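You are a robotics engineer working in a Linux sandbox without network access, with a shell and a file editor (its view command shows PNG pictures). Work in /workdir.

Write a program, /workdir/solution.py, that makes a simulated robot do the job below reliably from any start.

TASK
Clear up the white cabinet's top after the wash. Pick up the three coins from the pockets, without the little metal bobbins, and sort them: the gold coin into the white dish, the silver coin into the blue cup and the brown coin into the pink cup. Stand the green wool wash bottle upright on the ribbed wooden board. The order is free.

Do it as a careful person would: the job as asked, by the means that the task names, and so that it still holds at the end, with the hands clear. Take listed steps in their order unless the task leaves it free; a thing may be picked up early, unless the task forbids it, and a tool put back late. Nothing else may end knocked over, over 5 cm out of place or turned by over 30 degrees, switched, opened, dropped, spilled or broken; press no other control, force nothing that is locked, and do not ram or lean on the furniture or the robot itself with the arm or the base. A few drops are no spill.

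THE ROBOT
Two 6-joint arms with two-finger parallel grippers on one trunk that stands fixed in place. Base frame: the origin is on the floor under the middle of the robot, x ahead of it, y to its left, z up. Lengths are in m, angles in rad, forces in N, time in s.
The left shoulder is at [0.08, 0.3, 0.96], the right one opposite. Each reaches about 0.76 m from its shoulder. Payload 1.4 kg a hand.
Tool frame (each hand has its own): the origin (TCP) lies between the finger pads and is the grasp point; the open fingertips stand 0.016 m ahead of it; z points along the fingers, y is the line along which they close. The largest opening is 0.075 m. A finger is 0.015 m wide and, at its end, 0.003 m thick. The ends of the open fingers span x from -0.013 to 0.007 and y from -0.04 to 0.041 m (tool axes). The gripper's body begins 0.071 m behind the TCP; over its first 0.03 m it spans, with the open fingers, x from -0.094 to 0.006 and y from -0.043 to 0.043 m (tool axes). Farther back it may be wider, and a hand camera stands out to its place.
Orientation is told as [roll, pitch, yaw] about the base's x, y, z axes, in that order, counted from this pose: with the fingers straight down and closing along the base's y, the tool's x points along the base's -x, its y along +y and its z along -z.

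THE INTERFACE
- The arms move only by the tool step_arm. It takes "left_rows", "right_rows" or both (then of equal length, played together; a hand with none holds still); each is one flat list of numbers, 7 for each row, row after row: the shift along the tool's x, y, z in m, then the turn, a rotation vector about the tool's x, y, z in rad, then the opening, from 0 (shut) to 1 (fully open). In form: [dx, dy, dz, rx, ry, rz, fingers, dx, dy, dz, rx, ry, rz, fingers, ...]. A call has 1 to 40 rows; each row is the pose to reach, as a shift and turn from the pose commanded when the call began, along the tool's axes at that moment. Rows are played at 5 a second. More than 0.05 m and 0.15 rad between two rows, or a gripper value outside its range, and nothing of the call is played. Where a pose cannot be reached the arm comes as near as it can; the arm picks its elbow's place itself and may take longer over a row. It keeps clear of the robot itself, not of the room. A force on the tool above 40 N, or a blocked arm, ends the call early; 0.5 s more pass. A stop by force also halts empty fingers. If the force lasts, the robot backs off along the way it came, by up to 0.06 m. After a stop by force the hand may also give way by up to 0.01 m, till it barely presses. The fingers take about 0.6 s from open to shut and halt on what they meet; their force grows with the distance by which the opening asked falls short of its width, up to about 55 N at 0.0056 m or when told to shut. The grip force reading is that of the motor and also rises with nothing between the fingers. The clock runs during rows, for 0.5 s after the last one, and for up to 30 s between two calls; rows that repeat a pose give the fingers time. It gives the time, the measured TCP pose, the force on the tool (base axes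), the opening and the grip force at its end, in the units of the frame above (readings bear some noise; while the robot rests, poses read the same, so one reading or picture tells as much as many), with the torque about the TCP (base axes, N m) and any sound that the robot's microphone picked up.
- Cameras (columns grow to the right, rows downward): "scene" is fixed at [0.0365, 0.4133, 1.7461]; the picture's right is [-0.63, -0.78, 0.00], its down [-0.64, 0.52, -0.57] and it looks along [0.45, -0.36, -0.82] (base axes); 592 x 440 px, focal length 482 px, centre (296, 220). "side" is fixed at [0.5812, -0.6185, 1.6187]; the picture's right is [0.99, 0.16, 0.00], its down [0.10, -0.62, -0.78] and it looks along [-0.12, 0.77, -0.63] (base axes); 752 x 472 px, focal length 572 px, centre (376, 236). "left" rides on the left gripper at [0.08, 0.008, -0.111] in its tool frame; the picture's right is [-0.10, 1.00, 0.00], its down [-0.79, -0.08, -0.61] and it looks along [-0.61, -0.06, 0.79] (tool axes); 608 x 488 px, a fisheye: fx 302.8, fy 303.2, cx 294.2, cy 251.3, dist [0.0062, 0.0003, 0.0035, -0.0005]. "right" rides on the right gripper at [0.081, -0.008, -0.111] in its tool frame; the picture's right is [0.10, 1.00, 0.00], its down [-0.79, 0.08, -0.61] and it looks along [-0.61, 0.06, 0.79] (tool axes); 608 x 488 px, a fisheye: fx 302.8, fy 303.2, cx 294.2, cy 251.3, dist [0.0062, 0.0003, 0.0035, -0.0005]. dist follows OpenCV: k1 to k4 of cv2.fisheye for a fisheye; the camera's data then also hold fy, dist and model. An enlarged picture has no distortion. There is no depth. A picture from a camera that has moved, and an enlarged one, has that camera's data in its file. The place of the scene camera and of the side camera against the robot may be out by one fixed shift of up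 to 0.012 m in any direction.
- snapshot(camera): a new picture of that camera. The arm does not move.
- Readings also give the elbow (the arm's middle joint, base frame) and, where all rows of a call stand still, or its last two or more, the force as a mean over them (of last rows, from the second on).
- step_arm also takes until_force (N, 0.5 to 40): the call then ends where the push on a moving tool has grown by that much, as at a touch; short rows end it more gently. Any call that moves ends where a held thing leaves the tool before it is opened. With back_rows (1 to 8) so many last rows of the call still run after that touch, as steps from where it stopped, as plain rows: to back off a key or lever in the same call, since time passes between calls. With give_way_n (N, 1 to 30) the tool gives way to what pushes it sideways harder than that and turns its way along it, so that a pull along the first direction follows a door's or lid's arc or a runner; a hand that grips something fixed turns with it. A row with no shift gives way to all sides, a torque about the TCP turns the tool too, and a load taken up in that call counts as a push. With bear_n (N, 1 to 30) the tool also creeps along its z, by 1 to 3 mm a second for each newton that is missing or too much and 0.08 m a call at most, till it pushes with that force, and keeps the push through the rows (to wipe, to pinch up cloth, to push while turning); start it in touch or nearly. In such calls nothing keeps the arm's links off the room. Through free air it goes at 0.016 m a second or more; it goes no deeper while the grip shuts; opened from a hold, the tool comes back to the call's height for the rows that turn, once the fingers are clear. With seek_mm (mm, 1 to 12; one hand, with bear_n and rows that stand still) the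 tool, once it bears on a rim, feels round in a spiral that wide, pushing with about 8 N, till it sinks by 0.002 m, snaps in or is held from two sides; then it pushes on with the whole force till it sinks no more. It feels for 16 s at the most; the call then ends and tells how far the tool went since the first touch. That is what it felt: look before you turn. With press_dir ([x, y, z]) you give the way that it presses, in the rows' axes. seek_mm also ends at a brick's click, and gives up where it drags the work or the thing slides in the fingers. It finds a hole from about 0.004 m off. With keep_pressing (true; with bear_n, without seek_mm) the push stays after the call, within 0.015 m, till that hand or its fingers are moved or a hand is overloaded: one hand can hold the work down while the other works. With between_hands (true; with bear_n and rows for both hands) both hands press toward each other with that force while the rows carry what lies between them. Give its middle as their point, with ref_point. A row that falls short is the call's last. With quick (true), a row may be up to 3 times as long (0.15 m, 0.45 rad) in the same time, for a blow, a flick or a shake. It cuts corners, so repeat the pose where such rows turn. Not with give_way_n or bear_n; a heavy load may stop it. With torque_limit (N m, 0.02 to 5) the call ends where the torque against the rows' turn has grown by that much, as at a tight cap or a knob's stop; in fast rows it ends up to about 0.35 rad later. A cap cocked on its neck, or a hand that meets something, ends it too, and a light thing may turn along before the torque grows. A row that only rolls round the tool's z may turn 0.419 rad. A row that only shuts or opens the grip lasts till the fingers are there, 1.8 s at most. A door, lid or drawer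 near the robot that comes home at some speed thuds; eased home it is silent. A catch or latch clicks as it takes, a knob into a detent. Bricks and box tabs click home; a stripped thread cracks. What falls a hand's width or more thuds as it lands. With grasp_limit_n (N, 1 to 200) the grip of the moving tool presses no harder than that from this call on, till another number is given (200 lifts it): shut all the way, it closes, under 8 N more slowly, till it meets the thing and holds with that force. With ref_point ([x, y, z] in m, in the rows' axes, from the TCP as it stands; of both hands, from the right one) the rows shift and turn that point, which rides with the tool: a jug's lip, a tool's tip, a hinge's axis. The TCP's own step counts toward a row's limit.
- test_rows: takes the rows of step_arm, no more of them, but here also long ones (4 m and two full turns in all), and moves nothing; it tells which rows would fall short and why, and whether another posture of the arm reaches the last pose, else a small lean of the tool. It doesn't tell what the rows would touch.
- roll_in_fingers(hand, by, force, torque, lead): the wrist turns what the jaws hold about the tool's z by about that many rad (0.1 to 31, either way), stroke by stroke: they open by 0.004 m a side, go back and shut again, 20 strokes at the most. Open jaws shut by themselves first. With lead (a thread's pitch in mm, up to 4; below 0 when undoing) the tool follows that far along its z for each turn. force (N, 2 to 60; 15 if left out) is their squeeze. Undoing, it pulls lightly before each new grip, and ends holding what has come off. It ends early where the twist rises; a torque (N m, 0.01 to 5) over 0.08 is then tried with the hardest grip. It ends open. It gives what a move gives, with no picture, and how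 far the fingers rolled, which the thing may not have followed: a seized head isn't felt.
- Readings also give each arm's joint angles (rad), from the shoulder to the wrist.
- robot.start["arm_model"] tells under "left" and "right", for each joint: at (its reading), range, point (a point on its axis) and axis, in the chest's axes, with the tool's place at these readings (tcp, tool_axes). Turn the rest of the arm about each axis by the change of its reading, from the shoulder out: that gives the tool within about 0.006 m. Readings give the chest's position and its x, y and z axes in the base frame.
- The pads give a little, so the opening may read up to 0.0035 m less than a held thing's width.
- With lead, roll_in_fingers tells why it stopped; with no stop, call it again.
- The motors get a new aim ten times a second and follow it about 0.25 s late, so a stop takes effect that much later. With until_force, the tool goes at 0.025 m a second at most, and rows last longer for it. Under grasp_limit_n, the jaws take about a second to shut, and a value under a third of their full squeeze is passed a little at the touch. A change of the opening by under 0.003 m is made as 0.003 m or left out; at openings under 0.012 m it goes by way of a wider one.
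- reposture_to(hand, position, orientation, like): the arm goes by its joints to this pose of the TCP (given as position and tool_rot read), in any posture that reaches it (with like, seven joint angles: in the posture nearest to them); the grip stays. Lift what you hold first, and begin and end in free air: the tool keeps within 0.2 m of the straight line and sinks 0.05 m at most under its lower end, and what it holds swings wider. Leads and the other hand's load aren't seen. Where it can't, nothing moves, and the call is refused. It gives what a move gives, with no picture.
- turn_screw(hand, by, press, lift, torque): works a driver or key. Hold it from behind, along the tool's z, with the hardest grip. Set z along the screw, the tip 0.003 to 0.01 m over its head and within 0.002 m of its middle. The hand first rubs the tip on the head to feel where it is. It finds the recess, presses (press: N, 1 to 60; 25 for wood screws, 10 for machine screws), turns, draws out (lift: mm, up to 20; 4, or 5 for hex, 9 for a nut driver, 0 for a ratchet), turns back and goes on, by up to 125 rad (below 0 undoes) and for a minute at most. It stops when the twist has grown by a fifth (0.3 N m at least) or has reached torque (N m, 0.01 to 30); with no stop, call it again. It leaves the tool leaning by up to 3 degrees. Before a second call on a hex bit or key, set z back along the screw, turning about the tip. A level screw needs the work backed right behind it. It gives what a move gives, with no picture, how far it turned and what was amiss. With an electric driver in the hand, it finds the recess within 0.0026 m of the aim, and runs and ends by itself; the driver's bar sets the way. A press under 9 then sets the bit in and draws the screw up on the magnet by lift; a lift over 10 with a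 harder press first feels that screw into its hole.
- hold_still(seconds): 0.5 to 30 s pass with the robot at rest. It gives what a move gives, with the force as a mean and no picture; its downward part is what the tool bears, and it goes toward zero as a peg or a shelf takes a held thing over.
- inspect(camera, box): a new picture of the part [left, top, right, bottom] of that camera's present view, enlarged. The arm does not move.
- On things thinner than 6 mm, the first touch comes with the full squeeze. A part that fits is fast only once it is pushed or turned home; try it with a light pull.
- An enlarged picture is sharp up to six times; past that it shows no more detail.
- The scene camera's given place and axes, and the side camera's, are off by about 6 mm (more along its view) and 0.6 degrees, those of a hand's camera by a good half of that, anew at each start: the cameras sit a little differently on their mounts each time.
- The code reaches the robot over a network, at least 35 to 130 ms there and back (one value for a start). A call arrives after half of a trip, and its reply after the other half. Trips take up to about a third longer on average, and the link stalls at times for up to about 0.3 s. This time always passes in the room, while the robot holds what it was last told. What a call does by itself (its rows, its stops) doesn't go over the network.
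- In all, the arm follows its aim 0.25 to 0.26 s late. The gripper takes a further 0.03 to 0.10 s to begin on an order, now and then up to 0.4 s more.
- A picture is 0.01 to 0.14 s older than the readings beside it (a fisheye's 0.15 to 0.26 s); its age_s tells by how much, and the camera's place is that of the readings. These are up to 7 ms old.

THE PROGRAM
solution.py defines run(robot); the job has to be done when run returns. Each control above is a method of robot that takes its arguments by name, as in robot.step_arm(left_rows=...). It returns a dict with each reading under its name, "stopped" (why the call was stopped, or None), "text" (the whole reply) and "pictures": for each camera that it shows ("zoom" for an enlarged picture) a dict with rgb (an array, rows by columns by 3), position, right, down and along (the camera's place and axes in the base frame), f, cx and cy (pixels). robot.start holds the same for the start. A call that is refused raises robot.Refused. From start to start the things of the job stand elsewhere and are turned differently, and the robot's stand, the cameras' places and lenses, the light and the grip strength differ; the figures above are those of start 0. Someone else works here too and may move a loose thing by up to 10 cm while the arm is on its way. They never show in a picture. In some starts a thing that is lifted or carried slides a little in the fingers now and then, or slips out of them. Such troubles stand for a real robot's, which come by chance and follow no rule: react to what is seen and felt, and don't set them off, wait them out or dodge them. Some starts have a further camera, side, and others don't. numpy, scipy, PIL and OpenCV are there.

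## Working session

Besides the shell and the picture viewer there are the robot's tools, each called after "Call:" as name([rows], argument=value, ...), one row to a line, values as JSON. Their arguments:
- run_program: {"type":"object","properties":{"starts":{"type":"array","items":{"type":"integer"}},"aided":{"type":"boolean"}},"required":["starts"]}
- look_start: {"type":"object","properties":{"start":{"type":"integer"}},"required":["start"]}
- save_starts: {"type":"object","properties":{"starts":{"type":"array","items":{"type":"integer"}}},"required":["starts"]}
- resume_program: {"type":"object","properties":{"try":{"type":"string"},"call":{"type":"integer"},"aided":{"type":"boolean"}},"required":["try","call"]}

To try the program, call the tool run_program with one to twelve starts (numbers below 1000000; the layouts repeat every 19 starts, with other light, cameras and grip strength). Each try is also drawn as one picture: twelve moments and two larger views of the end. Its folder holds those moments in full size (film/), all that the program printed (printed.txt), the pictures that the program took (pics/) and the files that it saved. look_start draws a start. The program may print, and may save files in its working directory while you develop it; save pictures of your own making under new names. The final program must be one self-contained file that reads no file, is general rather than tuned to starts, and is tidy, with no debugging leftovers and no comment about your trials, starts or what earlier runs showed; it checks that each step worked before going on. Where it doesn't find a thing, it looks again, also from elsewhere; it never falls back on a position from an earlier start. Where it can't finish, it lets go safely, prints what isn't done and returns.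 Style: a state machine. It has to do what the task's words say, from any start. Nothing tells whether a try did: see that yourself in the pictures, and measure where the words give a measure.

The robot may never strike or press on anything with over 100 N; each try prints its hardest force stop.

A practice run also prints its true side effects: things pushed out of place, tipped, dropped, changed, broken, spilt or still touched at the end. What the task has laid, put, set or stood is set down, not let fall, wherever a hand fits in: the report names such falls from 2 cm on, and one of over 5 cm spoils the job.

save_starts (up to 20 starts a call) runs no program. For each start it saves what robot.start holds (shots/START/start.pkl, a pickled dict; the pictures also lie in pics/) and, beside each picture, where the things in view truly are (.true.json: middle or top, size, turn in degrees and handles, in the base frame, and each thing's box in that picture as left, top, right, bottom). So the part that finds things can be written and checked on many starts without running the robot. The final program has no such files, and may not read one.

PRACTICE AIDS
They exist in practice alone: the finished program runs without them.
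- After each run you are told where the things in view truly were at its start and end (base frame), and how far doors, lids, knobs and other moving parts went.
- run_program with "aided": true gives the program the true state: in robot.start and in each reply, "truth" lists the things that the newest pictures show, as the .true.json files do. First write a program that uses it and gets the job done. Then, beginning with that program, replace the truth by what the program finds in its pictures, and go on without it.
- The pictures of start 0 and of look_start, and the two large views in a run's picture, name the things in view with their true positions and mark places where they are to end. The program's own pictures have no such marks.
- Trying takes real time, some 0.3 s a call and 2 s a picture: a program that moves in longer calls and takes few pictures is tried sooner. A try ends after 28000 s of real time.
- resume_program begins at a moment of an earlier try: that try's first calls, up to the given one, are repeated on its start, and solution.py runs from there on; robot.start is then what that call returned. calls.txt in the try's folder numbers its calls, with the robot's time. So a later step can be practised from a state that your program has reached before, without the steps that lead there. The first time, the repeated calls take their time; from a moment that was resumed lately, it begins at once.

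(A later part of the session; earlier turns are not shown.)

```bash
cd /workdir && ls && cmp solution.py solution_v1.py && wc -l src/*.py && cat src/f_plan.py
```

```text
__pycache__
build.sh
dev
m0.png
m1.png
mont.py
pics
runs
shots
show.py
solution.py
solution_v1.py
src
src_old
src_pre_tidy
start0
truth.py
  116 src/a_geom.py
   72 src/b_shapes.py
  320 src/c_see.py
  200 src/d_arm.py
  122 src/e_top.py
  242 src/f_plan.py
  397 src/g_job.py
 1469 total


# ------------------------------------------------------------------------------------ planning

Plan = namedtuple("Plan", "cost arm pose hover")  # the hand acts at the pose, and comes and goes by the hover
BARRED = 100.0  # a plan that costs this much cannot be carried out
DRAWS = np.random.default_rng(0)
COIN_OPENING, DROP_OPENING = 0.045, 0.031
WALL, WALL_BOX = 0.92, np.array([0.77, 1.31])  # the wall's x; x and z of the lower edge of the box that hangs on it


def shortfall(margin, wanted):
    """The cost of a margin: none from the wanted one on, one at zero, barred below."""
    return np.where(margin < 0, BARRED * (1 - margin / wanted), np.maximum(1 - margin / wanted, 0)**2)


def cheapest(arm, judge, low, high):
    """The best plan among the choices between low and high; judge gives their costs, poses and hovers."""
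    random, low, high = np.random.default_rng(0), np.array(low), np.array(high)
    choices = random.uniform(low, high, (150 * len(low), len(low)))
    for spread in (0.15, 0.1, 0.06, 0.03, 0.015, 0.007):
        costs, poses, hovers = judge(*choices.T)
        best = np.argsort(costs)[:12]
        variants = np.repeat(choices[best], 4 * len(low), 0)
        choices = np.vstack([choices[best], np.clip(random.normal(variants, spread * (high - low)), low, high)])
    return Plan(costs[best[0]], arm, poses[best[0]], hovers[best[0]])


def route(start, goal, margins, wanted, spread, rise):
    """Waypoints from start to goal that keep the wanted margins, but for near the ends; or None.

    They are drawn round the straight line and up to rise above it, and checked only as they are needed.
    """
    ends = np.array([start, goal])
    least = np.minimum(margins(ends), wanted) - 0.003

    def allowed(poses):
        funnels = least + 0.25 * pose_distance(poses[:, None], ends)[..., None]
        return (margins(poses) > np.minimum(funnels.min(1), wanted)).all(-1)

    def passable(a, b):
        return allowed(np.linspace(a, b, int(pose_distance(a, b) / 0.007) + 3)).all()

    if passable(start, goal):
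        return [goal]
    count = 2000
    vias = start + (goal - start) * np.clip(DRAWS.uniform(-0.2, 1.2, (count, 1)), 0, 1)
    vias += DRAWS.normal(size=(count, 6)) * spread * DRAWS.random((count, 1))
    vias[:, 2] += rise * np.minimum(1.5 * DRAWS.random(count), 1)
    nodes = np.vstack([ends, vias[allowed(vias)][:500]])
    spans, passed = pose_distance(nodes[:, None], nodes), set()
    cost = np.where(spans < 0.12, spans + 10 * spans**2 + 0.02, 0)
    for _ in range(200):
        onward = dijkstra(cost, indices=1, return_predecessors=True)[1]
        if onward[0] < 0:
            break
        chain = [0]
        while chain[-1] != 1:
            chain.append(onward[chain[-1]])
        for a, b in set(zip(chain, chain[1:])) - passed:
            if passable(nodes[a], nodes[b]):
                passed.add((a, b))
            else:
                cost[a, b] = cost[b, a] = 0
        if passed.issuperset(zip(chain, chain[1:])):
            waypoints = []
            while len(chain) > 1:
                shortcuts = (k for k in range(len(chain) - 1, 1, -1) if passable(nodes[chain[0]], nodes[chain[k]]))
                chain = chain[next(shortcuts, 1):]
                waypoints.append(nodes[chain[0]])
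            return waypoints
    return None


def sunk(waypoints, margins, wanted, floor):
    """Poses along the waypoints, each as low above the floor as the margins let it and its neighbours be."""
    legs = [np.linspace(a, b, 3 * int(pose_distance(a, b) / 0.045) + 4)[1:] for a, b in zip(waypoints, waypoints[1:])]
    poses = np.vstack([waypoints[0], *legs])
    trials = poses - np.arange(0, 0.1, 0.005)[:, None, None] * np.r_[UP, 0, 0, 0]
    gaps = margins(trials.reshape(-1, 6)).reshape(*trials.shape[:2], -1)
    clear = (gaps >= np.minimum(gaps[0], wanted)).all(-1) & (trials[..., 2] >= np.minimum(floor, poses[:, 2]))
    free = np.logical_and.accumulate(clear)
    poses[:, 2] = np.minimum(poses[:, 2], ndimage.maximum_filter1d(np.where(free, trials[..., 2], np.inf).min(0), 7))
    return poses[::3]


def pose_holding(point, held, heading, tilt):
    """Poses with a level closing line that bring a point of the hand to a point of the room."""
    poses = np.stack(np.broadcast_arrays(0.0, 0.0, 0.0, heading, 0.0, tilt), -1)
    return shifted(poses, point - axes_of(poses) @ held)


def lies_flat(coin):
    return coin[2] < TABLE + 0.009


def coin_balls(centre, pose):
    """The middle and the ends of a level coin as a load of the hand at this pose."""
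    points = centre + np.outer([0, 0.009, -0.009], toward(pose[3]))
    return np.c_[(points - pose[:3]) @ axes_of(pose) * [1, 0, 1], [0.002, 0.003, 0.003]]


def bottle_balls(place, pose):
    """Points on the bottle's skin as a load of the hand at this pose."""
    rings = SHAPES["bottle"].outline(place)
    points = np.vstack([rings[0, ::2], (rings[0, ::6] + place[:3]) / 2, *rings[1:4, ::3], rings[:2, ::3].mean(0)])
    return np.c_[(points - pose[:3]) @ axes_of(pose), np.full(len(points), 0.004)]


class Planner:
    """Chooses poses and ways for one arm while the other stands still."""

    def __init__(self, top, arm, other):
        self.top, self.arm, self.other = top, arm, other

    def bearing(self, point):
        return np.arctan2(*(point - self.arm.base)[1::-1])

    def margins(self, poses, gap, load=NO_LOAD, but=(), spot=None):
        """How far the arm keeps from the things, from the room and the other arm, and from its joints' limits."""
        centres, radii = self.arm.balls(poses, gap, load)
        x, _, z = np.moveaxis(centres, -1, 0)
        floor = np.where(radii > 0.0195, z - TABLE, np.inf)  # only the fingers and their load go down to the top
        room = np.minimum.reduce([floor, WALL - x, np.maximum(WALL_BOX[0] - x, WALL_BOX[1] - z)])
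        others, sizes = self.other.balls(self.other.pose, OPEN)
        apart = cdist(centres.reshape(-1, 3), others[sizes > 0.01]) - sizes[sizes > 0.01]
        room = np.minimum(room, apart.min(1).reshape(room.shape) - 0.02)
        return np.stack([(self.top.distance(centres, but, spot) - radii).min(-1),
                         np.minimum((room - radii).min(-1), poses[..., 0] - 0.2), 0.1 * self.arm.slack(poses)], -1)

    def cost(self, poses, hovers, *how, **what):
        """What it costs in margins to go in from the hovers to the poses."""
        stages = np.concatenate([poses, (poses + hovers) / 2, hovers])
        margins = self.margins(stages, *how, **what).reshape(3, -1, 3).min(0)
        return (shortfall(margins - [0.006, 0.006, 0], np.array([0.025, 0.025, 0.05])) * [4, 3, 2]).sum(-1)

    def peer(self, centre, slant):
        """To see a coin from higher up and at a slant to the line from the shoulder."""
        def judge(heading, tilt):
            poses = pose_holding(centre, 0.085 * UP, self.bearing(centre) + heading, tilt)
            return self.cost(poses, poses, COIN_OPENING) + 4 * (tilt - 0.1)**2 + 4 * (heading - slant)**2, poses, poses

        return cheapest(self.arm, judge, [-1.2, 0.0], [1.2, 0.8])

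    def pick(self, centre):
        """To take a coin by its rim; one that lies flat, with the ends of upright fingers resting on the top."""
        held, best_tilt, weight = ([0.004, 0, 0.011], 0.0, 20) if lies_flat(centre) else ([-0.002, 0, 0.008], 0.25, 4)

        def judge(heading, tilt):
            poses = pose_holding(centre, held, self.bearing(centre) + heading, tilt)
            hovers = shifted(poses, -0.05 * axes_of(poses)[..., 2])
            awkward = weight * (tilt - best_tilt)**2 + 0.2 * heading**2
            return self.cost(poses, hovers, COIN_OPENING, spot=centre) + awkward, poses, hovers

        return cheapest(self.arm, judge, [-1.4, best_tilt - 0.15], [1.4, 0.8])

    def drop(self, name, load):
        """To let go of a coin in a vessel, as low down as the fingers can get."""
        shape, place = SHAPES[name], self.top.places[name]
        leeway, snug = (0.02, -0.002) if name == "dish" else (0.006, 0.002)

        def judge(heading, tilt, roll, dx, dy, height, rise):
            heading = self.bearing(place[:3]) + heading
            axes = Rotation.from_euler("ZYZ", np.c_[heading, -tilt, roll]).as_matrix() @ FINGERS_DOWN
            poses = pose_of(place[:3] + np.c_[leeway * dx, leeway * dy, height] - axes @ load[0, :3], axes)
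            hovers = shifted(poses, toward(heading + np.pi, rise) * (shape.height + 0.045 - height)[:, None])
            centres, radii = self.arm.balls(np.concatenate([poses, (2 * poses + hovers) / 3]), DROP_OPENING, load)
            inside = (shape.distance(place, centres) - radii).min(-1).reshape(2, -1).min(0)
            costs = (self.cost(poses, hovers, DROP_OPENING, load, [name]) + 6 * shortfall(inside - snug, 0.007)
                     + (height - VESSEL_FLOOR) / 0.012 + 0.7 * (dx**2 + dy**2)
                     + poses[:, 4]**2 + 0.1 * roll**2 + 0.2 * (rise - 1.57)**2)
            return costs, poses, hovers

        highest = shape.height + 0.03
        return cheapest(self.arm, judge, [-1.0, 0.0, -1.95, -1, -1, 0.018, 0.6], [1.0, 1.45, 1.95, 1, 1, highest, 1.57])

    def seize(self, collar):
        """To take the bottle by its collar with a level hand; at the edge of reach, with the fingertips."""
        def judge(heading, tilt, short):
            heading = self.bearing(collar) + heading
            poses = pose_holding(collar - toward(heading) * short[:, None], np.zeros(3), heading, tilt)
            hovers = shifted(poses, -toward(heading) * (0.065 - short)[:, None])
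            centres, radii = self.arm.balls(poses, OPEN)
            body = (SHAPES["bottle"].distance(self.top.places["bottle"], centres) - radii)[:, radii > 0.0195].min(-1)
            costs = (self.cost(poses, hovers, OPEN, but=["bottle"]) + 2 * shortfall(body, 0.015)
                     + (short / 0.007)**2 + 3 * (tilt - 1.65)**2)
            return costs, poses, hovers

        return cheapest(self.arm, judge, [-0.9, 1.45, -0.003], [0.9, 1.92, 0.026])

    def stand(self, grip, bottle, stop=None, leeway=0.012):
        """To set the bottle, gripped at that pose, down on the board or near a stop, and to get clear of it."""
        load, foot = bottle_balls(bottle, grip), (bottle[:3] - grip[:3]) @ axes_of(grip)
        spot = self.top.places["board"][:3] + UP * BOARD_HEIGHT if stop is None else np.r_[stop[:2], TABLE]
        but = ["bottle", "board"] if stop is None else ["bottle"]

        def judge(heading, dx, dy, rise):
            heading = self.bearing(spot) + heading
            feet = spot + leeway * np.c_[dx, dy, 0 * dx]
            poses = np.c_[feet, heading, np.tile(grip[4:], (len(dx), 1))]
            poses = shifted(poses, -axes_of(poses) @ foot)
            hovers = shifted(poses, 0.07 * toward(heading + np.pi, rise))
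            costs = (self.cost(poses, shifted(poses, np.tile(0.02 * UP, (len(dx), 1))), OPEN, load, but)
                     + self.cost(poses, hovers, OPEN, but=but)
                     + dx**2 + dy**2 + 0.3 * rise + 0.3 * (heading - grip[3])**2)
            return costs, poses, hovers

        return cheapest(self.arm, judge, [-1.2, -1, -1, 0.0], [1.2, 1, 1, 1.3])

    def way(self, goal, load=NO_LOAD, shunned=()):
        """A way for the hand that stays above the cups, and does not pass over the shunned things."""
        def margins(poses):
            beside = [length(poses[:, :2] - self.top.places[name][:2]) - SHAPES[name].radius for name in shunned]
            return np.c_[self.margins(poses, max(self.arm.gap, self.arm.opening), load), poses[:, 2] - TABLE, *beside]

        for care in (1.0, 0.5, 0.25):
            wanted = np.r_[0.035 * care, 0.035 * care, 0.03 * care, 0.06 + 0.04 * care,
                           [0.1 * care - 0.08] * len(shunned)]
            waypoints = route(self.arm.pose, goal, margins, wanted, np.array([0.1, 0.1, 0.08, 0.4, 0.3, 0.3]), 0.05)
            if waypoints:
                return waypoints
        raise Trouble(f"the {self.arm.name} arm finds no way")

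    def hop(self, goal, load):
        """Poses that lift the bottle, carry it over no higher than need be, and lower it at the goal."""
        def margins(poses):
            return self.margins(poses, 0.05, load, ["bottle"])

        def lifted(pose):
            inward = -np.outer(np.arange(8) * 0.002, toward(self.bearing(pose[:3])))
            ways = shifted(np.tile(pose, (8, 1)), 0.02 * UP + inward)
            return ways[np.argmax(np.minimum(self.arm.slack(ways), 0.1))]

        start = self.arm.pose
        for care, rise, width in ((0.022, 0.025, 0.1), (0.022, 0.08, 0.1), (0.022, 0.09, 0.2),
                                  (0.013, 0.08, 0.1), (0.013, 0.09, 0.2)):
            wanted, spread = np.array([care, 0.02, 0.01]), np.array([width, width, 0, 0.4, 0, 0])
            waypoints = route(lifted(start), lifted(goal), margins, wanted, spread, rise)
            if waypoints:
                floor = min(start[2], goal[2]) + 0.025
                return np.vstack([sunk([lifted(start), *waypoints], margins, wanted, floor), goal])
        raise Trouble("there is no way for the bottle")
```

```bash
cd /workdir && cat src/g_job.py
```

```text
# ------------------------------------------------------------------------------------- the job

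POST = np.array([0.27, 0.24, 1.14, -0.3, 0.0, 0.62])  # where the left hand waits and watches; the right mirrors it
LOOKOUTS = np.array([[0.32, 0.14, 1.19, -0.2, 0.0, 0.72],
                     [0.48, 0.08, 1.2, -0.3, 0.0, 0.6],
                     [0.42, 0.3, 1.26, -0.5, 0.0, 1.1]])
MOST_TRIES, MOST_STEPS = 7, 200


class State(Enum):
    CALIBRATE = auto()
    SURVEY = auto()
    LOOK_ROUND = auto()
    CHOOSE = auto()
    REACH_COIN = auto()
    READ_COIN = auto()
    GRIP_COIN = auto()
    CARRY_COIN = auto()
    RELEASE_COIN = auto()
    PUT_COIN_BACK = auto()
    REACH_BOTTLE = auto()
    GRIP_BOTTLE = auto()
    CARRY_BOTTLE = auto()
    RELEASE_BOTTLE = auto()
    RECOVER = auto()
    FINISH = auto()


def mirrored(pose, arm):
    return pose * [1, arm.side, 1, arm.side, arm.side, 1]


class Job:
    """The state machine: each state is a method that checks its own work and names the next state."""

    def __init__(self, robot):
        self.robot, self.top = robot, Top()
        self.arms = left, right = Arm(robot, "left"), Arm(robot, "right")
        self.planners = {left: Planner(self.top, left, right), right: Planner(self.top, right, left)}
        self.mounts = {name: Mount() for name in ("scene", "side") if name in robot.start["pictures"]}
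        self.mounts.update(left=left, right=right)
        self.views = {}  # the latest picture of each camera
        self.tries = Counter()
        self.sorted = set()  # the coins that have gone into their vessels
        self.duds = []  # specks that have turned out to be no coin, or out of reach
        self.bottle_stands = False
        self.unseen = set()  # things that the last survey did not show
        self.arm = self.plan = self.held = None
        self.spot = self.colour = self.pick_plan = self.load = None  # of the coin in work
        self.grip = None  # the hand's pose and the bottle's place when it was taken

    def run(self):
        state = State.CALIBRATE
        for _ in range(MOST_STEPS):
            if state is State.FINISH:
                break
            try:
                state = getattr(self, state.name.lower())()
            except (Trouble, self.robot.Refused) as trouble:
                print(f"{state.name}: {trouble}")
                self.tries["trouble"] += 1
                state = State.RECOVER if self.tries["trouble"] < 3 * MOST_TRIES else State.FINISH
        self.finish()

    # ------------------------------------------------------------------------------- helpers

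    def look(self, *cameras):
        """New pictures, by all cameras if none is named."""
        for name in cameras or self.mounts:
            self.views[name] = View(self.robot.snapshot(camera=name)["pictures"][name], self.mounts[name])
        return [self.views[name] for name in cameras or self.mounts]

    def go(self, arm, goal, *load):
        if pose_distance(arm.pose, goal) > 0.01:
            arm.move(*self.planners[arm].way(goal, *load))

    def park(self, *arms):
        for arm in arms:
            if pose_distance(arm.pose, mirrored(POST, arm)) > 0.05:
                self.go(arm, mirrored(POST, arm))

    def take_up(self, plan):
        """Makes the plan's arm the working one."""
        if plan.cost >= BARRED:
            return False
        self.park(self.planners[plan.arm].other)
        self.arm, self.plan = plan.arm, plan
        return True

    def see_coin(self):
        """The middle and the colour of the coin near the spot, as the working hand sees it; or None."""
        view = self.views[self.arm.name]
        pad = 0.036 * view.picture["f"] / length(self.spot - view.place)
        return measure_coin(enlarged(self.robot, self.arm.name, view, self.spot[None], pad), self.spot)

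    def holds_coin(self):
        return 0.0215 < self.arm.gap < 0.0265

    def holds_bottle(self):
        return self.arm.opening == 0 and 0.026 < self.arm.gap < 0.056

    def collar(self):
        return collar_of(self.top.places["bottle"])

    # ------------------------------------------------------------------------------- looking

    def calibrate(self):
        """Raises the hands, and finds how far the cameras and the arms' readings are out."""
        lookout = shifted(LOOKOUTS[0], [0, 0.08 * self.tries["calibrate"], 0])
        self.tries["calibrate"] += 1
        for arm in self.arms:
            if arm.pose[2] < TABLE + 0.08:
                arm.move(shifted(arm.pose, 0.09 * UP))
                arm.settle()
            arm.move(mirrored(lookout, arm))
        views = self.look("left", "right")
        for arm in self.arms:
            arm.move(mirrored(POST, arm))
        views += self.look()
        for arm in self.arms:
            arm.locate_camera([view for view in views if view.mount is arm])
        self.top.calibrate(views)
        return self.take_stock(views)

    def survey(self):
        self.park(*self.arms)
        return self.take_stock(self.look())

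    def look_round(self):
        """Looks from other places for what has not been found."""
        self.tries["look round"] += 1
        views = []
        if VESSELS.keys() - self.sorted:
            self.duds = []
        for arm, lookout in product(self.arms, LOOKOUTS[1:]):
            pose = mirrored(lookout, arm)
            self.park(self.planners[arm].other)
            if self.planners[arm].margins(pose[None], OPEN).min() > 0.02:
                self.go(arm, pose)
                views += self.look(arm.name)
        self.park(*self.arms)
        return self.take_stock(views + self.look())

    def take_stock(self, views):
        self.top.update(views)
        self.top.find_specks(views)
        self.unseen = SHAPES.keys() - self.top.places.keys()
        bottle = self.top.places.get("bottle")
        if bottle is not None and max(view.match("bottle", bottle) for view in views) < 0.5:
            self.unseen.add("bottle")
        self.bottle_stands = "bottle" not in self.unseen and self.top.over_board(bottle) > 0.025
        if "gold" in self.sorted and max(gold_in_dish(view, self.top.places["dish"]) for view in views) < 0.3:
            self.sorted.remove("gold")
        return State.CHOOSE

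    def choose(self):
        """Coins first, while the board's side is free; then the bottle."""
        unsorted = VESSELS.keys() - self.sorted
        least = CLEAR_SPECK if not unsorted else 0.36 - 0.1 * min(self.tries["look round"], 1)
        spots = [spot for score, spot in self.top.specks
                 if score > least and all(length(spot[:2] - dud[:2]) > 0.016 for dud in self.duds)]
        if self.unseen and not self.tries["look round"]:
            return State.LOOK_ROUND
        if spots:
            self.spot, self.colour = spots[0], None
            return State.REACH_COIN
        if not self.bottle_stands and not self.unseen & {"bottle", "board"} and self.tries["bottle"] < MOST_TRIES:
            return State.REACH_BOTTLE
        if (unsorted or self.unseen) and self.tries["look round"] < 3:
            return State.LOOK_ROUND
        return State.FINISH

    # --------------------------------------------------------------------------------- coins

    def reach_coin(self):
        """Hovers over a speck; once it is known which coin that is, with the arm that suits its vessel too."""
        def whole_cost(plan):
            vessel = VESSELS.get(self.colour)
            if vessel is None or plan.cost >= BARRED:
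                return plan.cost
            load = coin_balls(self.spot, plan.pose)
            carry = self.planners[plan.arm].drop(vessel, load).cost if vessel in self.top.places else BARRED
            return plan.cost + carry + 0.5 * (plan.arm is not self.arm)

        plans = [planner.pick(self.spot) for planner in self.planners.values()]
        cost, plan = min(((whole_cost(plan), plan) for plan in plans), key=lambda choice: choice[0])
        if cost >= BARRED or self.tries[self.colour] >= MOST_TRIES:
            self.duds.append(self.spot)
            return State.CHOOSE
        measured = self.colour is not None and plan.arm is self.arm
        self.take_up(plan)
        self.arm.opening = COIN_OPENING
        self.go(self.arm, plan.hover)
        return State.GRIP_COIN if measured else State.READ_COIN

    def read_coin(self):
        """Sees which coin lies at the speck, and just where; from elsewhere too, as a reflection may hide its ring."""
        self.top.update(self.look())
        seen = self.see_coin()
        for slant in (0.7, -0.7):
            if seen is None and (peer := self.planners[self.arm].peer(self.spot, slant)).cost < BARRED:
                self.go(self.arm, peer.hover)
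                self.look(self.arm.name)
                seen = self.see_coin()
        if seen is None:
            self.duds.append(self.spot)
            return State.SURVEY
        self.spot, self.colour = seen
        self.sorted.discard(self.colour)
        return State.REACH_COIN

    def grip_coin(self):
        """Closes in by eye, and takes the coin by its rim, which is wider than the bobbin under it."""
        def pose(back):
            return shifted(self.plan.pose, self.spot - planned - back * axes[:, 2])

        arm, axes, planned = self.arm, axes_of(self.plan.pose), self.spot
        self.tries[self.colour] += 1
        for back in (0.02, 0.0):
            arm.move(pose(back), step=0.01)
            self.look(arm.name)
            centre, colour = self.see_coin() or (self.spot, None)
            if colour == self.colour:
                if length(centre - self.spot) > 0.015:
                    raise Trouble("the coin has been moved")
                self.spot = centre
        arm.home_in(pose(0.0), [0.003, 0.002, 0.008 if lies_flat(planned) else 0.0025])
        self.pick_plan = self.plan._replace(pose=arm.pose, hover=shifted(arm.pose, -0.05 * axes[:, 2]))
        arm.set_fingers(0.0, grasp_limit_n=20)
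        if not self.holds_coin():
            raise Trouble("the fingers have not met the coin's rim")
        self.held, self.load = self.colour, coin_balls(self.spot, arm.pose)
        arm.move(self.pick_plan.hover, step=0.012)
        self.duds.append(self.spot)
        return State.CARRY_COIN

    def carry_coin(self):
        vessel = VESSELS[self.colour]
        if not self.holds_coin():
            raise Trouble("the coin has slipped")
        if not self.take_up(self.planners[self.arm].drop(vessel, self.load)):
            return State.PUT_COIN_BACK
        wrong_vessels = [name for name in VESSELS.values() if name != vessel and name in self.top.places]
        self.go(self.arm, self.plan.hover, self.load, wrong_vessels)
        return State.CARRY_COIN if self.top.update(self.look()) else State.RELEASE_COIN

    def release_coin(self):
        """Lowers the coin into its vessel; a cup is first sighted by the hand itself."""
        arm, vessel = self.arm, VESSELS[self.colour]
        place, offset = self.top.places[vessel][:3], np.zeros(3)
        if vessel != "dish":
            seen, score = pinpoint(self.views[arm.name], vessel, place, CUP_OUTSIDE)
            if score > 0.4 and length(seen - place) < 0.025:
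                offset = seen - place
        hover, pose = shifted(self.plan.hover, offset), shifted(self.plan.pose, offset)
        if arm.slack(np.array([hover, pose])).min() < -0.03:
            place[:2] += offset[:2]
            raise Trouble(f"the {vessel} stands farther off than planned")
        arm.move(hover, pose, step=0.01)
        if vessel in self.top.update(self.look()):
            arm.move(hover, step=0.012)
            return State.CARRY_COIN
        arm.set_fingers(0.0)
        if not self.holds_coin():
            raise Trouble("the coin has slipped")
        arm.set_fingers(DROP_OPENING)
        arm.move(hover, step=0.012)
        arm.set_fingers(0.0)
        if self.holds_coin():
            raise Trouble("the coin has stayed in the fingers")
        self.held = None
        self.sorted.add(self.colour)  # unless the survey finds it on the top again
        return State.SURVEY

    def put_coin_back(self):
        self.go(self.arm, self.pick_plan.hover, self.load)
        self.arm.move(self.pick_plan.pose, step=0.01)
        self.arm.set_fingers(COIN_OPENING)
        self.held, self.duds = None, [dud for dud in self.duds if dud is not self.spot]
        self.arm.move(self.pick_plan.hover, step=0.012)
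        return State.SURVEY

    # -------------------------------------------------------------------------------- bottle

    def reach_bottle(self):
        """Comes up to the bottle in stages, seeing at each that it still stands where it did."""
        def whole_cost(plan):
            return plan.cost + min(self.planners[plan.arm].stand(plan.pose, bottle).cost, BARRED / 2)

        self.tries["bottle"] += 1
        bottle = self.top.places["bottle"]
        if not self.take_up(min((planner.seize(self.collar()) for planner in self.planners.values()), key=whole_cost)):
            raise Trouble("the bottle is out of reach")
        self.arm.opening = OPEN
        afar = shifted(self.plan.hover, -0.11 * toward(self.plan.hover[3]))
        clear = self.planners[self.arm].margins(afar[None], OPEN).min() > 0.02
        for stop in [afar] * int(clear) + [self.plan.hover]:
            self.go(self.arm, stop)
            if self.top.update(self.look()) & {"bottle", "jug"}:
                return State.CHOOSE
        return State.GRIP_BOTTLE

    def grip_bottle(self):
        """Takes the bottle by the collar of its cap, sighted from the hover; from close by, the shoulder hides it."""
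        arm = self.arm
        collar, score = pinpoint(self.views[arm.name], "bottle", self.collar(), COLLAR_AND_CAP)
        if score < 0.2 or length(collar - self.collar()) > 0.035:
            raise Trouble("the bottle's cap is not where it was")
        self.top.places["bottle"][:2] += (collar - self.collar())[:2]
        if not self.take_up(self.planners[arm].seize(collar)):
            raise Trouble("the bottle is out of reach")
        arm.move(self.plan.hover, self.plan.pose, step=0.012)
        arm.home_in(self.plan.pose, [0.003, 0.003, 0.003])
        if self.top.drift(self.look(), "bottle") > 0.025:
            raise Trouble("the bottle has been moved")
        arm.set_fingers(0.0, grasp_limit_n=200)
        if not self.holds_bottle():
            raise Trouble("the fingers have not met the collar")
        self.held, self.grip = "bottle", (arm.pose, self.top.places["bottle"].copy())
        return State.CARRY_BOTTLE

    def carry_bottle(self):
        """Lifts the bottle over to the board, or to a stop on the way for a better grip or for the other hand."""
        arm, planner, (grip, bottle) = self.arm, self.planners[self.arm], self.grip
        plan = direct = planner.stand(grip, bottle)
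        if length((collar_of(bottle) - grip[:3])[:2]) > 0.013:
            plan = planner.stand(grip, bottle, bottle[:3] - 0.055 * toward(planner.bearing(bottle[:3])), 0.025)
        elif direct.cost >= BARRED:
            plan = planner.stand(grip, bottle, (bottle + self.top.places["board"]) / 2, 0.1)
        if not self.take_up(plan):
            raise Trouble("there is no place for the bottle")
        path = np.vstack([arm.pose, planner.hop(plan.pose, bottle_balls(bottle, grip)), plan.pose])
        arm.follow(path, np.r_[[BOTTLE_WEIGHT] * (len(path) - 1), 0])
        if not self.holds_bottle():
            raise Trouble("the bottle has slipped")
        foot = arm.pose[:3] + axes_of(arm.pose) @ ((bottle[:3] - grip[:3]) @ axes_of(grip))
        self.top.places["bottle"] = np.r_[foot[:2], self.top.support(foot), bottle[3] + arm.pose[3] - grip[3]]
        self.top.update(self.look(), "bottle")
        if plan is not direct or self.top.over_board(self.top.places["bottle"]) > 0.03:
            return State.RELEASE_BOTTLE
        self.tries["bottle"] += 1
        return State.CARRY_BOTTLE if self.tries["bottle"] <= MOST_TRIES else State.RELEASE_BOTTLE

    def release_bottle(self):
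        arm = self.arm
        arm.set_fingers(OPEN)
        self.held = None
        arm.move(arm.pose + self.plan.hover - self.plan.pose, step=0.012)
        return State.SURVEY

    # ------------------------------------------------------------------------------ mishaps

    def recover(self):
        """Goes on with what the hand still holds; else it opens, backs off and looks again."""
        if not self.top.places:
            return State.CALIBRATE if self.tries["calibrate"] < 3 else State.FINISH
        for arm in self.arms:
            if pose_distance(arm.pose, mirrored(POST, arm)) > 0.05:
                arm.settle()
        if self.held in VESSELS and self.holds_coin():
            self.tries[self.colour] += 1
            return State.CARRY_COIN if self.tries[self.colour] < MOST_TRIES else State.PUT_COIN_BACK
        if self.held == "bottle" and self.holds_bottle() and self.tries["bottle"] < MOST_TRIES:
            self.tries["bottle"] += 1
            self.top.update(self.look(), "bottle")
            return State.CARRY_BOTTLE
        self.top.update(self.look())
        self.let_go()
        return State.SURVEY

    def let_go(self):
        arm, self.held = self.arm, None
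        if arm and pose_distance(arm.pose, mirrored(POST, arm)) > 0.05:
            arm.set_fingers(min(max(arm.gap + 0.02, arm.opening), OPEN))
            ways = shifted(np.tile(arm.pose, (2, 1)), 0.05 * np.array([-axes_of(arm.pose)[:, 2], UP]))
            arm.move(ways[np.argmax(self.planners[arm].margins(ways, arm.opening).min(1))], step=0.012)

    def finish(self):
        """Leaves the hands empty and clear, and tells what is not done."""
        try:
            if self.held in VESSELS and self.holds_coin():
                self.put_coin_back()
            self.let_go()
            if self.top.places:
                self.park(*self.arms)
        except (Trouble, self.robot.Refused) as trouble:
            print(f"Not done: drawing the hands back ({trouble}).")
        for colour in VESSELS.keys() - self.sorted:
            print(f"Not done: the {colour} coin is not in the {VESSELS[colour]}.")
        if not self.bottle_stands:
            print("Not done: the wool wash bottle does not stand on the board.")


def run(robot):
    Job(robot).run()
```

```bash
cd /workdir && cat dev/h1.py && cat src/d_arm.py && ls runs | tail -50
```

```text
import sys; sys.path.insert(0,'/workdir/dev')
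from lib import *
np.set_printoptions(precision=3)
runs=sys.argv[1:] or ['025_start57','030_start60','028_start68','028_start72','028_start73','028_start75']
tiles=[]
for run in runs:
    s=[s for s in states(run) if s['state']=='carry_bottle'][0]
    J=restore(run,s['call'],'carry_bottle'); arm=J.arm; P=J.planners[arm]; grip,bottle=arm.pose,J.top.places['bottle'].copy()
    plan=P.stand(grip,bottle); load=bottle_balls(bottle,grip)
    t=time.time(); H=P.hop(plan.pose,load); H=np.vstack([grip,H]); dt=time.time()-t
    im=np.full((420,600,3),255,np.uint8); px=lambda p:np.c_[(0.7-p[...,1].ravel())*550,(0.98-p[...,0].ravel())*550].astype(np.int32)
    for k,p in J.top.places.items(): cv2.polylines(im,[cv2.convexHull(px(SHAPES[k].outline(p)))],True,(0,0,0),1)
    for sc,p in J.top.specks:
        if sc>CLEAR_SPECK: cv2.circle(im,tuple(px(p)[0].tolist()),6,(0,0,0),1)
    for h in H:
        pts=h[:3]+load[:12,:3]@axes_of(h).T; z=(h[2]-grip[2])
        cv2.polylines(im,[px(pts)],True,(0,160,0) if z<0.06 else (0,0,255),1); cv2.putText(im,'%d'%(z*1000),tuple(px(h[:3])[0].tolist()),0,0.35,(200,0,0))
    cv2.line(im,(0,int((0.98-0.32)*550)),(600,int((0.98-0.32)*550)),(150,150,150))
    cv2.putText(im,f'{run} {arm.name} {len(H)} lift {1000*(H[:,2].max()-grip[2]):.0f} {dt:.1f}s',(5,15),0,0.5,(0,0,0)); tiles.append(im)
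    print(run,arm.name,len(H),'lift %.0f'%(1000*(H[:,2].max()-grip[2])),'len %.2f'%length(np.diff(H[:,:3],axis=0)).sum(),'cpu %.1f'%dt)
while len(tiles)%2: tiles.append(tiles[0]*0)
cv2.imwrite('/tmp/h1.png',np.vstack([np.hstack(tiles[i:i+2]) for i in range(0,len(tiles),2)]))
# ---------------------------------------------------------------------------------------- arms

OPEN, MOST_ROWS = 0.075, 40
FINGER = np.array([  # balls (x, y beyond the pad, z, radius) that fill a finger
    [0.005, 0.0015, 0.014, 0.002], [-0.004, 0.0015, 0.014, 0.002], [0.003, 0.004, 0.003, 0.004],
    [0.002, 0.006, -0.01, 0.006], [0.0, 0.009, -0.024, 0.009], [-0.003, 0.012, -0.04, 0.011],
    [-0.006, 0.016, -0.06, 0.015], [-0.018, 0.003, -0.004, 0.003], [-0.032, 0.004, -0.02, 0.004],
    [-0.046, 0.005, -0.034, 0.006], [-0.08, 0.008, -0.06, 0.012]])
PALM = np.array([[x, y, -0.086, 0.02] for x in (-0.076, -0.044, -0.012) for y in (-0.028, 0.0, 0.028)]
                + [[-0.044, 0.0, z, 0.037] for z in (-0.115, -0.145, -0.175, -0.2)]
                + [[0.015, 0.0, -0.135, 0.012], [0.04, 0.0, -0.13, 0.012], [0.063, 0.0, -0.126, 0.012],
                   [0.087, 0.0, -0.121, 0.028]])
LINK_RADIUS = 0.045
NO_LOAD = np.zeros((0, 4))
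FINGER_OUTLINE = np.array([  # an open finger as the hand's camera sees it: out along its back, home along its pad
    [0.006, 0.0444, -0.01], [0.006, 0.0426, 0.0], [0.006, 0.0414, 0.006], [0.006, 0.0402, 0.014],
    [0.006, 0.0397, 0.0155], [0.006, 0.0387, 0.016], [0.0, 0.0375, 0.016], [-0.006, 0.0375, 0.014],
    [-0.0134, 0.0375, 0.006], [-0.018, 0.0375, 0.0], [-0.0245, 0.0375, -0.01]])


def hand_balls(gap):
    finger = FINGER + [0, gap / 2, 0, 0]
    return np.vstack([finger, finger * [1, -1, 1, 1], PALM])


def pose_distance(a, b):
    return length((a - b) * [1, 1, 1, 0.15, 0.15, 0.15])


class Arm(Mount):
    """One arm with its hand camera. Poses are true ones: the error of its readings is allowed for.

    That error is an offset of each joint, and a shift of the whole arm beyond the one that
    makes up for those offsets in the posture in which the arm starts.
    """

    spread = np.array([0.008, 0.01, 0.01, 0.06, 0.025, 0.045, 0.003, 0.003, 0.003])

    def __init__(self, robot, name):
        super().__init__()
        self.robot, self.name = robot, name
        self.side = 1 if name == "left" else -1
        self.base = np.array([0.06, 0.3 * self.side, 0.96])
        self.reply = robot.start
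        self.aim = self.home = place, axes = self.reading()
        self.home_angles = self.angles
        picture = robot.start["pictures"][name]
        self.camera_place, self.camera_axes = (picture["position"] - place) @ axes, camera_axes(picture) @ axes
        self.camera_shift = np.zeros(3)
        self.opening = OPEN
        self.drag = np.zeros(6)  # the way that each joint last moved

    def reading(self):
        axes = Rotation.from_euler("xyz", self.reply[self.name + "_tool_rot"]).as_matrix() @ FINGERS_DOWN
        return np.array(self.reply[self.name + "_position"]), axes

    @property
    def angles(self):
        return inverse(self.base, *self.reading())

    @property
    def gap(self):
        return self.reply[self.name + "_finger_gap"]

    def shift(self, error):
        return self.home[0] - forward(self.base, self.home_angles + error[:6])[0] + error[6:]

    def true_tool(self, q, error):
        return forward(self.base + self.shift(error), q + error[:6])

    @property
    def pose(self):
        return pose_of(*self.true_tool(self.angles, self.error)[:2])

    def stated(self, picture):
        axes = camera_axes(picture).T @ self.camera_axes
        return inverse(self.base, picture["position"] - axes @ self.camera_place, axes)

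    def stand(self, stated, error):
        place, axes, _ = self.true_tool(stated, error)
        return place + axes @ (self.camera_place + self.camera_shift), self.camera_axes @ axes.T

    def locate_camera(self, views):
        """Finds where the camera sits on the hand, from the open fingers' outline in its views."""
        place, axes, _ = self.true_tool(views[0].stated, self.error)
        light = np.clip(np.max([view.value for view in views], 0), 0.35, 0.8)

        def score(shift, reach):
            outlines = [place + (FINGER_OUTLINE * [1, side, 1] - shift) @ axes.T for side in (1, -1)]
            return sum(edge_contrast(views[0], light, outline, reach) for outline in outlines)

        shifts = np.array(list(product(np.linspace(-0.009, 0.009, 7), repeat=3)))
        coarse = max(shifts, key=lambda shift: score(shift, 5))
        sight = self.camera_place / length(self.camera_place)
        frame = np.array([sight, [0, 1, 0], np.cross(sight, [0, 1, 0])])
        found = climb(lambda shift: score(shift @ frame, 4), frame @ coarse, [0.003, 0.001, 0.001], 1)[0]
        self.camera_shift += climb(lambda shift: score(shift @ frame, 1.2), found, [0.001, 0.0004, 0.0004])[0] @ frame
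        for view in views:
            view.align()

    def joints(self, poses):
        """The joints' readings at true poses."""
        return inverse(self.base + self.shift(self.error), poses[..., :3], axes_of(poses)) - self.error[:6]

    def levers(self, q):
        """The lever on each joint of a weight at the grasp point."""
        return (forward(self.base, q + 1e-4 * np.eye(6))[0] - forward(self.base, q)[0])[:, 2] / 1e-4

    def slack(self, poses):
        """How far the joints keep from their limits at these poses; below zero is out of reach."""
        read, true = self.joints(poses), inverse(self.base, poses[..., :3], axes_of(poses))
        limits = np.minimum(np.minimum(read, true) - JOINT_MIN, JOINT_MAX - np.maximum(read, true)).min(-1)
        return np.minimum(limits, 2 * (read[..., 2] - ELBOW_OFFSET - 0.58 * (true[..., 2] - ELBOW_OFFSET)))

    def strain(self, q):
        """What the joints must add to q to shift the hand by the arm's error; they do so only at 0.1 rad/s."""
        shift = self.shift(self.error) + [1e-6, 0, 0]
        nudged = inverse(self.base - shift / length(shift) * 1e-5, *forward(self.base, q)[:2])
        return (nudged - q) * (length(shift) + 0.004) / 1e-5

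    def balls(self, poses, gap, load=NO_LOAD):
        """Centres and radii of balls that fill the arm's links, its hand and what that holds."""
        axes, hand = axes_of(poses), np.vstack([hand_balls(gap), load])
        links = forward(self.base, inverse(self.base, poses[..., :3], axes))[2]
        centres = poses[..., None, :3] + hand[:, :3] @ np.swapaxes(axes, -1, -2)
        return np.concatenate([links, centres], -2), np.r_[[LINK_RADIUS] * links.shape[-2], hand[:, 3]]

    def settle(self):
        """Makes the commanded pose the present one."""
        self.aim = place, axes = self.reading()
        orientation = Rotation.from_matrix(axes @ FINGERS_DOWN).as_euler("xyz")
        self.reply = self.robot.reposture_to(hand=self.name, position=place.tolist(), orientation=orientation.tolist())

    def send(self, rows, **options):
        rows = np.c_[rows, np.full(len(rows), self.opening / OPEN)]
        self.reply = self.robot.step_arm(**{self.name + "_rows": rows.ravel().tolist()}, **options)
        if self.reply["stopped"] or "out of reach" in self.reply["text"]:
            self.aim, self.drag = self.reading(), np.zeros(6)
            raise Trouble(f"the {self.name} arm stopped: {self.reply['stopped'] or 'out of reach'}")

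    def set_fingers(self, opening, **options):
        self.opening = opening
        self.send(np.zeros((3, 6)), **options)

    def follow(self, poses, loads=0.0):
        """Plays poses as rows, leading each joint by its friction and by the load.

        A joint with little way to go is led warily, lest it overshoot.
        A loaded arm that stands still counts as blocked and sinks, so a load goes in one slow call.
        """
        start = last = self.angles
        wanted, loaded = self.joints(poses), np.any(loads)
        if wanted[:, 2].min() < min(JOINT_MIN[2], start[2]) - 0.05:
            raise Trouble(f"the {self.name} arm cannot reach so far")
        aims = [inverse(self.base, *self.aim)]
        for before, q, load in zip([start, *wanted], wanted, np.broadcast_to(loads, len(wanted))):
            moving = abs(q - last) > 0.002
            self.drag, last = np.where(moving, np.sign(q - last), self.drag), np.where(moving, q, last)
            levers = self.levers(q)
            friction = FRICTION + FRICTION_BY_LEVER * abs(levers)
            wary = np.clip(self.drag * (aims[0] - start), 0.6 * friction, 2 * friction)
            lead = self.drag * np.where(abs(q - start) < 0.02, wary, friction) + load * levers / STIFFNESS
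            aim = np.clip(q + lead, JOINT_MIN - 0.08, JOINT_MAX + 0.08)
            aims += list(aims[-1] + np.outer(self.pace((aims[-1], aim), (before, q), loaded), aim - aims[-1]))
        aims = np.array(aims[1:] + aims[-1:])
        if loaded and len(aims) > MOST_ROWS:
            raise Trouble("the way is too long for this load")
        for first in range(0, len(aims), MOST_ROWS):
            places, axes, _ = forward(self.base, aims[first:first + MOST_ROWS])
            (place, frame), self.aim = self.aim, (places[-1], axes[-1])
            rows = np.c_[(places - place) @ frame, Rotation.from_matrix(frame.T @ axes).as_rotvec()]
            self.send(rows, **({"until_force": 40} if loaded else {}))

    def pace(self, aims, angles, loaded):
        """The shares of the way between two aims at which rows are set, while the joints go between two angles."""
        share = np.linspace(0, 1, 20)
        places, axes, _ = forward(self.base, np.linspace(*aims, len(share)))
        shifts = length(np.diff(places, axis=0))
        turns = Rotation.from_matrix(np.swapaxes(axes[:-1], 1, 2) @ axes[1:]).magnitude()
        waits = np.minimum(abs(np.diff(self.strain(np.linspace(*angles, len(share))), axis=0)).max(1) / 0.02, 2)
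        if loaded:
            waits[waits < shifts / 0.005] = 0
        rows = np.r_[0, np.cumsum(np.max([shifts / 0.047, turns / 0.14, waits], 0) + 1e-6)]
        return np.interp(np.linspace(0, rows[-1], int(rows[-1]) + 2)[1:], rows, share)

    def move(self, *goals, step=0.035):
        """Goes through the goals in straight lines, easing in and out of each."""
        path = [self.pose, *goals]
        self.follow(np.vstack([eased(a, b, step) for a, b in zip(path, path[1:])]))

    def home_in(self, goal, within):
        """Corrects the pose, a few times at most, till it is within so much of the goal along the tool's axes."""
        for _ in range(4):
            if (abs((goal - self.pose)[:3] @ axes_of(goal)) > within).any():
                self.move(goal, step=0.01)


def eased(a, b, step):
    count = int(1.57 * max(length(b[:3] - a[:3]) / step, length(b[3:] - a[3:]) / (3.6 * step))) + 2
    return a + (b - a) * (1 - np.cos(np.pi * np.arange(1, count + 1) / count))[:, None] / 2
031_start80
031_start81
031_start82
031_start83
031_start84
031_start85
031_start86
031_start87
032_start60
032_start86
032_start88
032_start89
032_start90
032_start91
032_start92
032_start93
032_start94
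032_start95
033_start96
033_start97
033_start98
034_start100
034_start96
034_start99
035_start100
035_start99
036_start110
036_start111
036_start112
036_start113
036_start114
036_start115
036_start116
036_start117
036_start118
036_start119
036_start120
036_start121
037_start1129
037_start122
037_start123
037_start124
037_start125
037_start126
037_start127
037_start128
037_start2130
037_start3131
037_start4132
037_start5133
```

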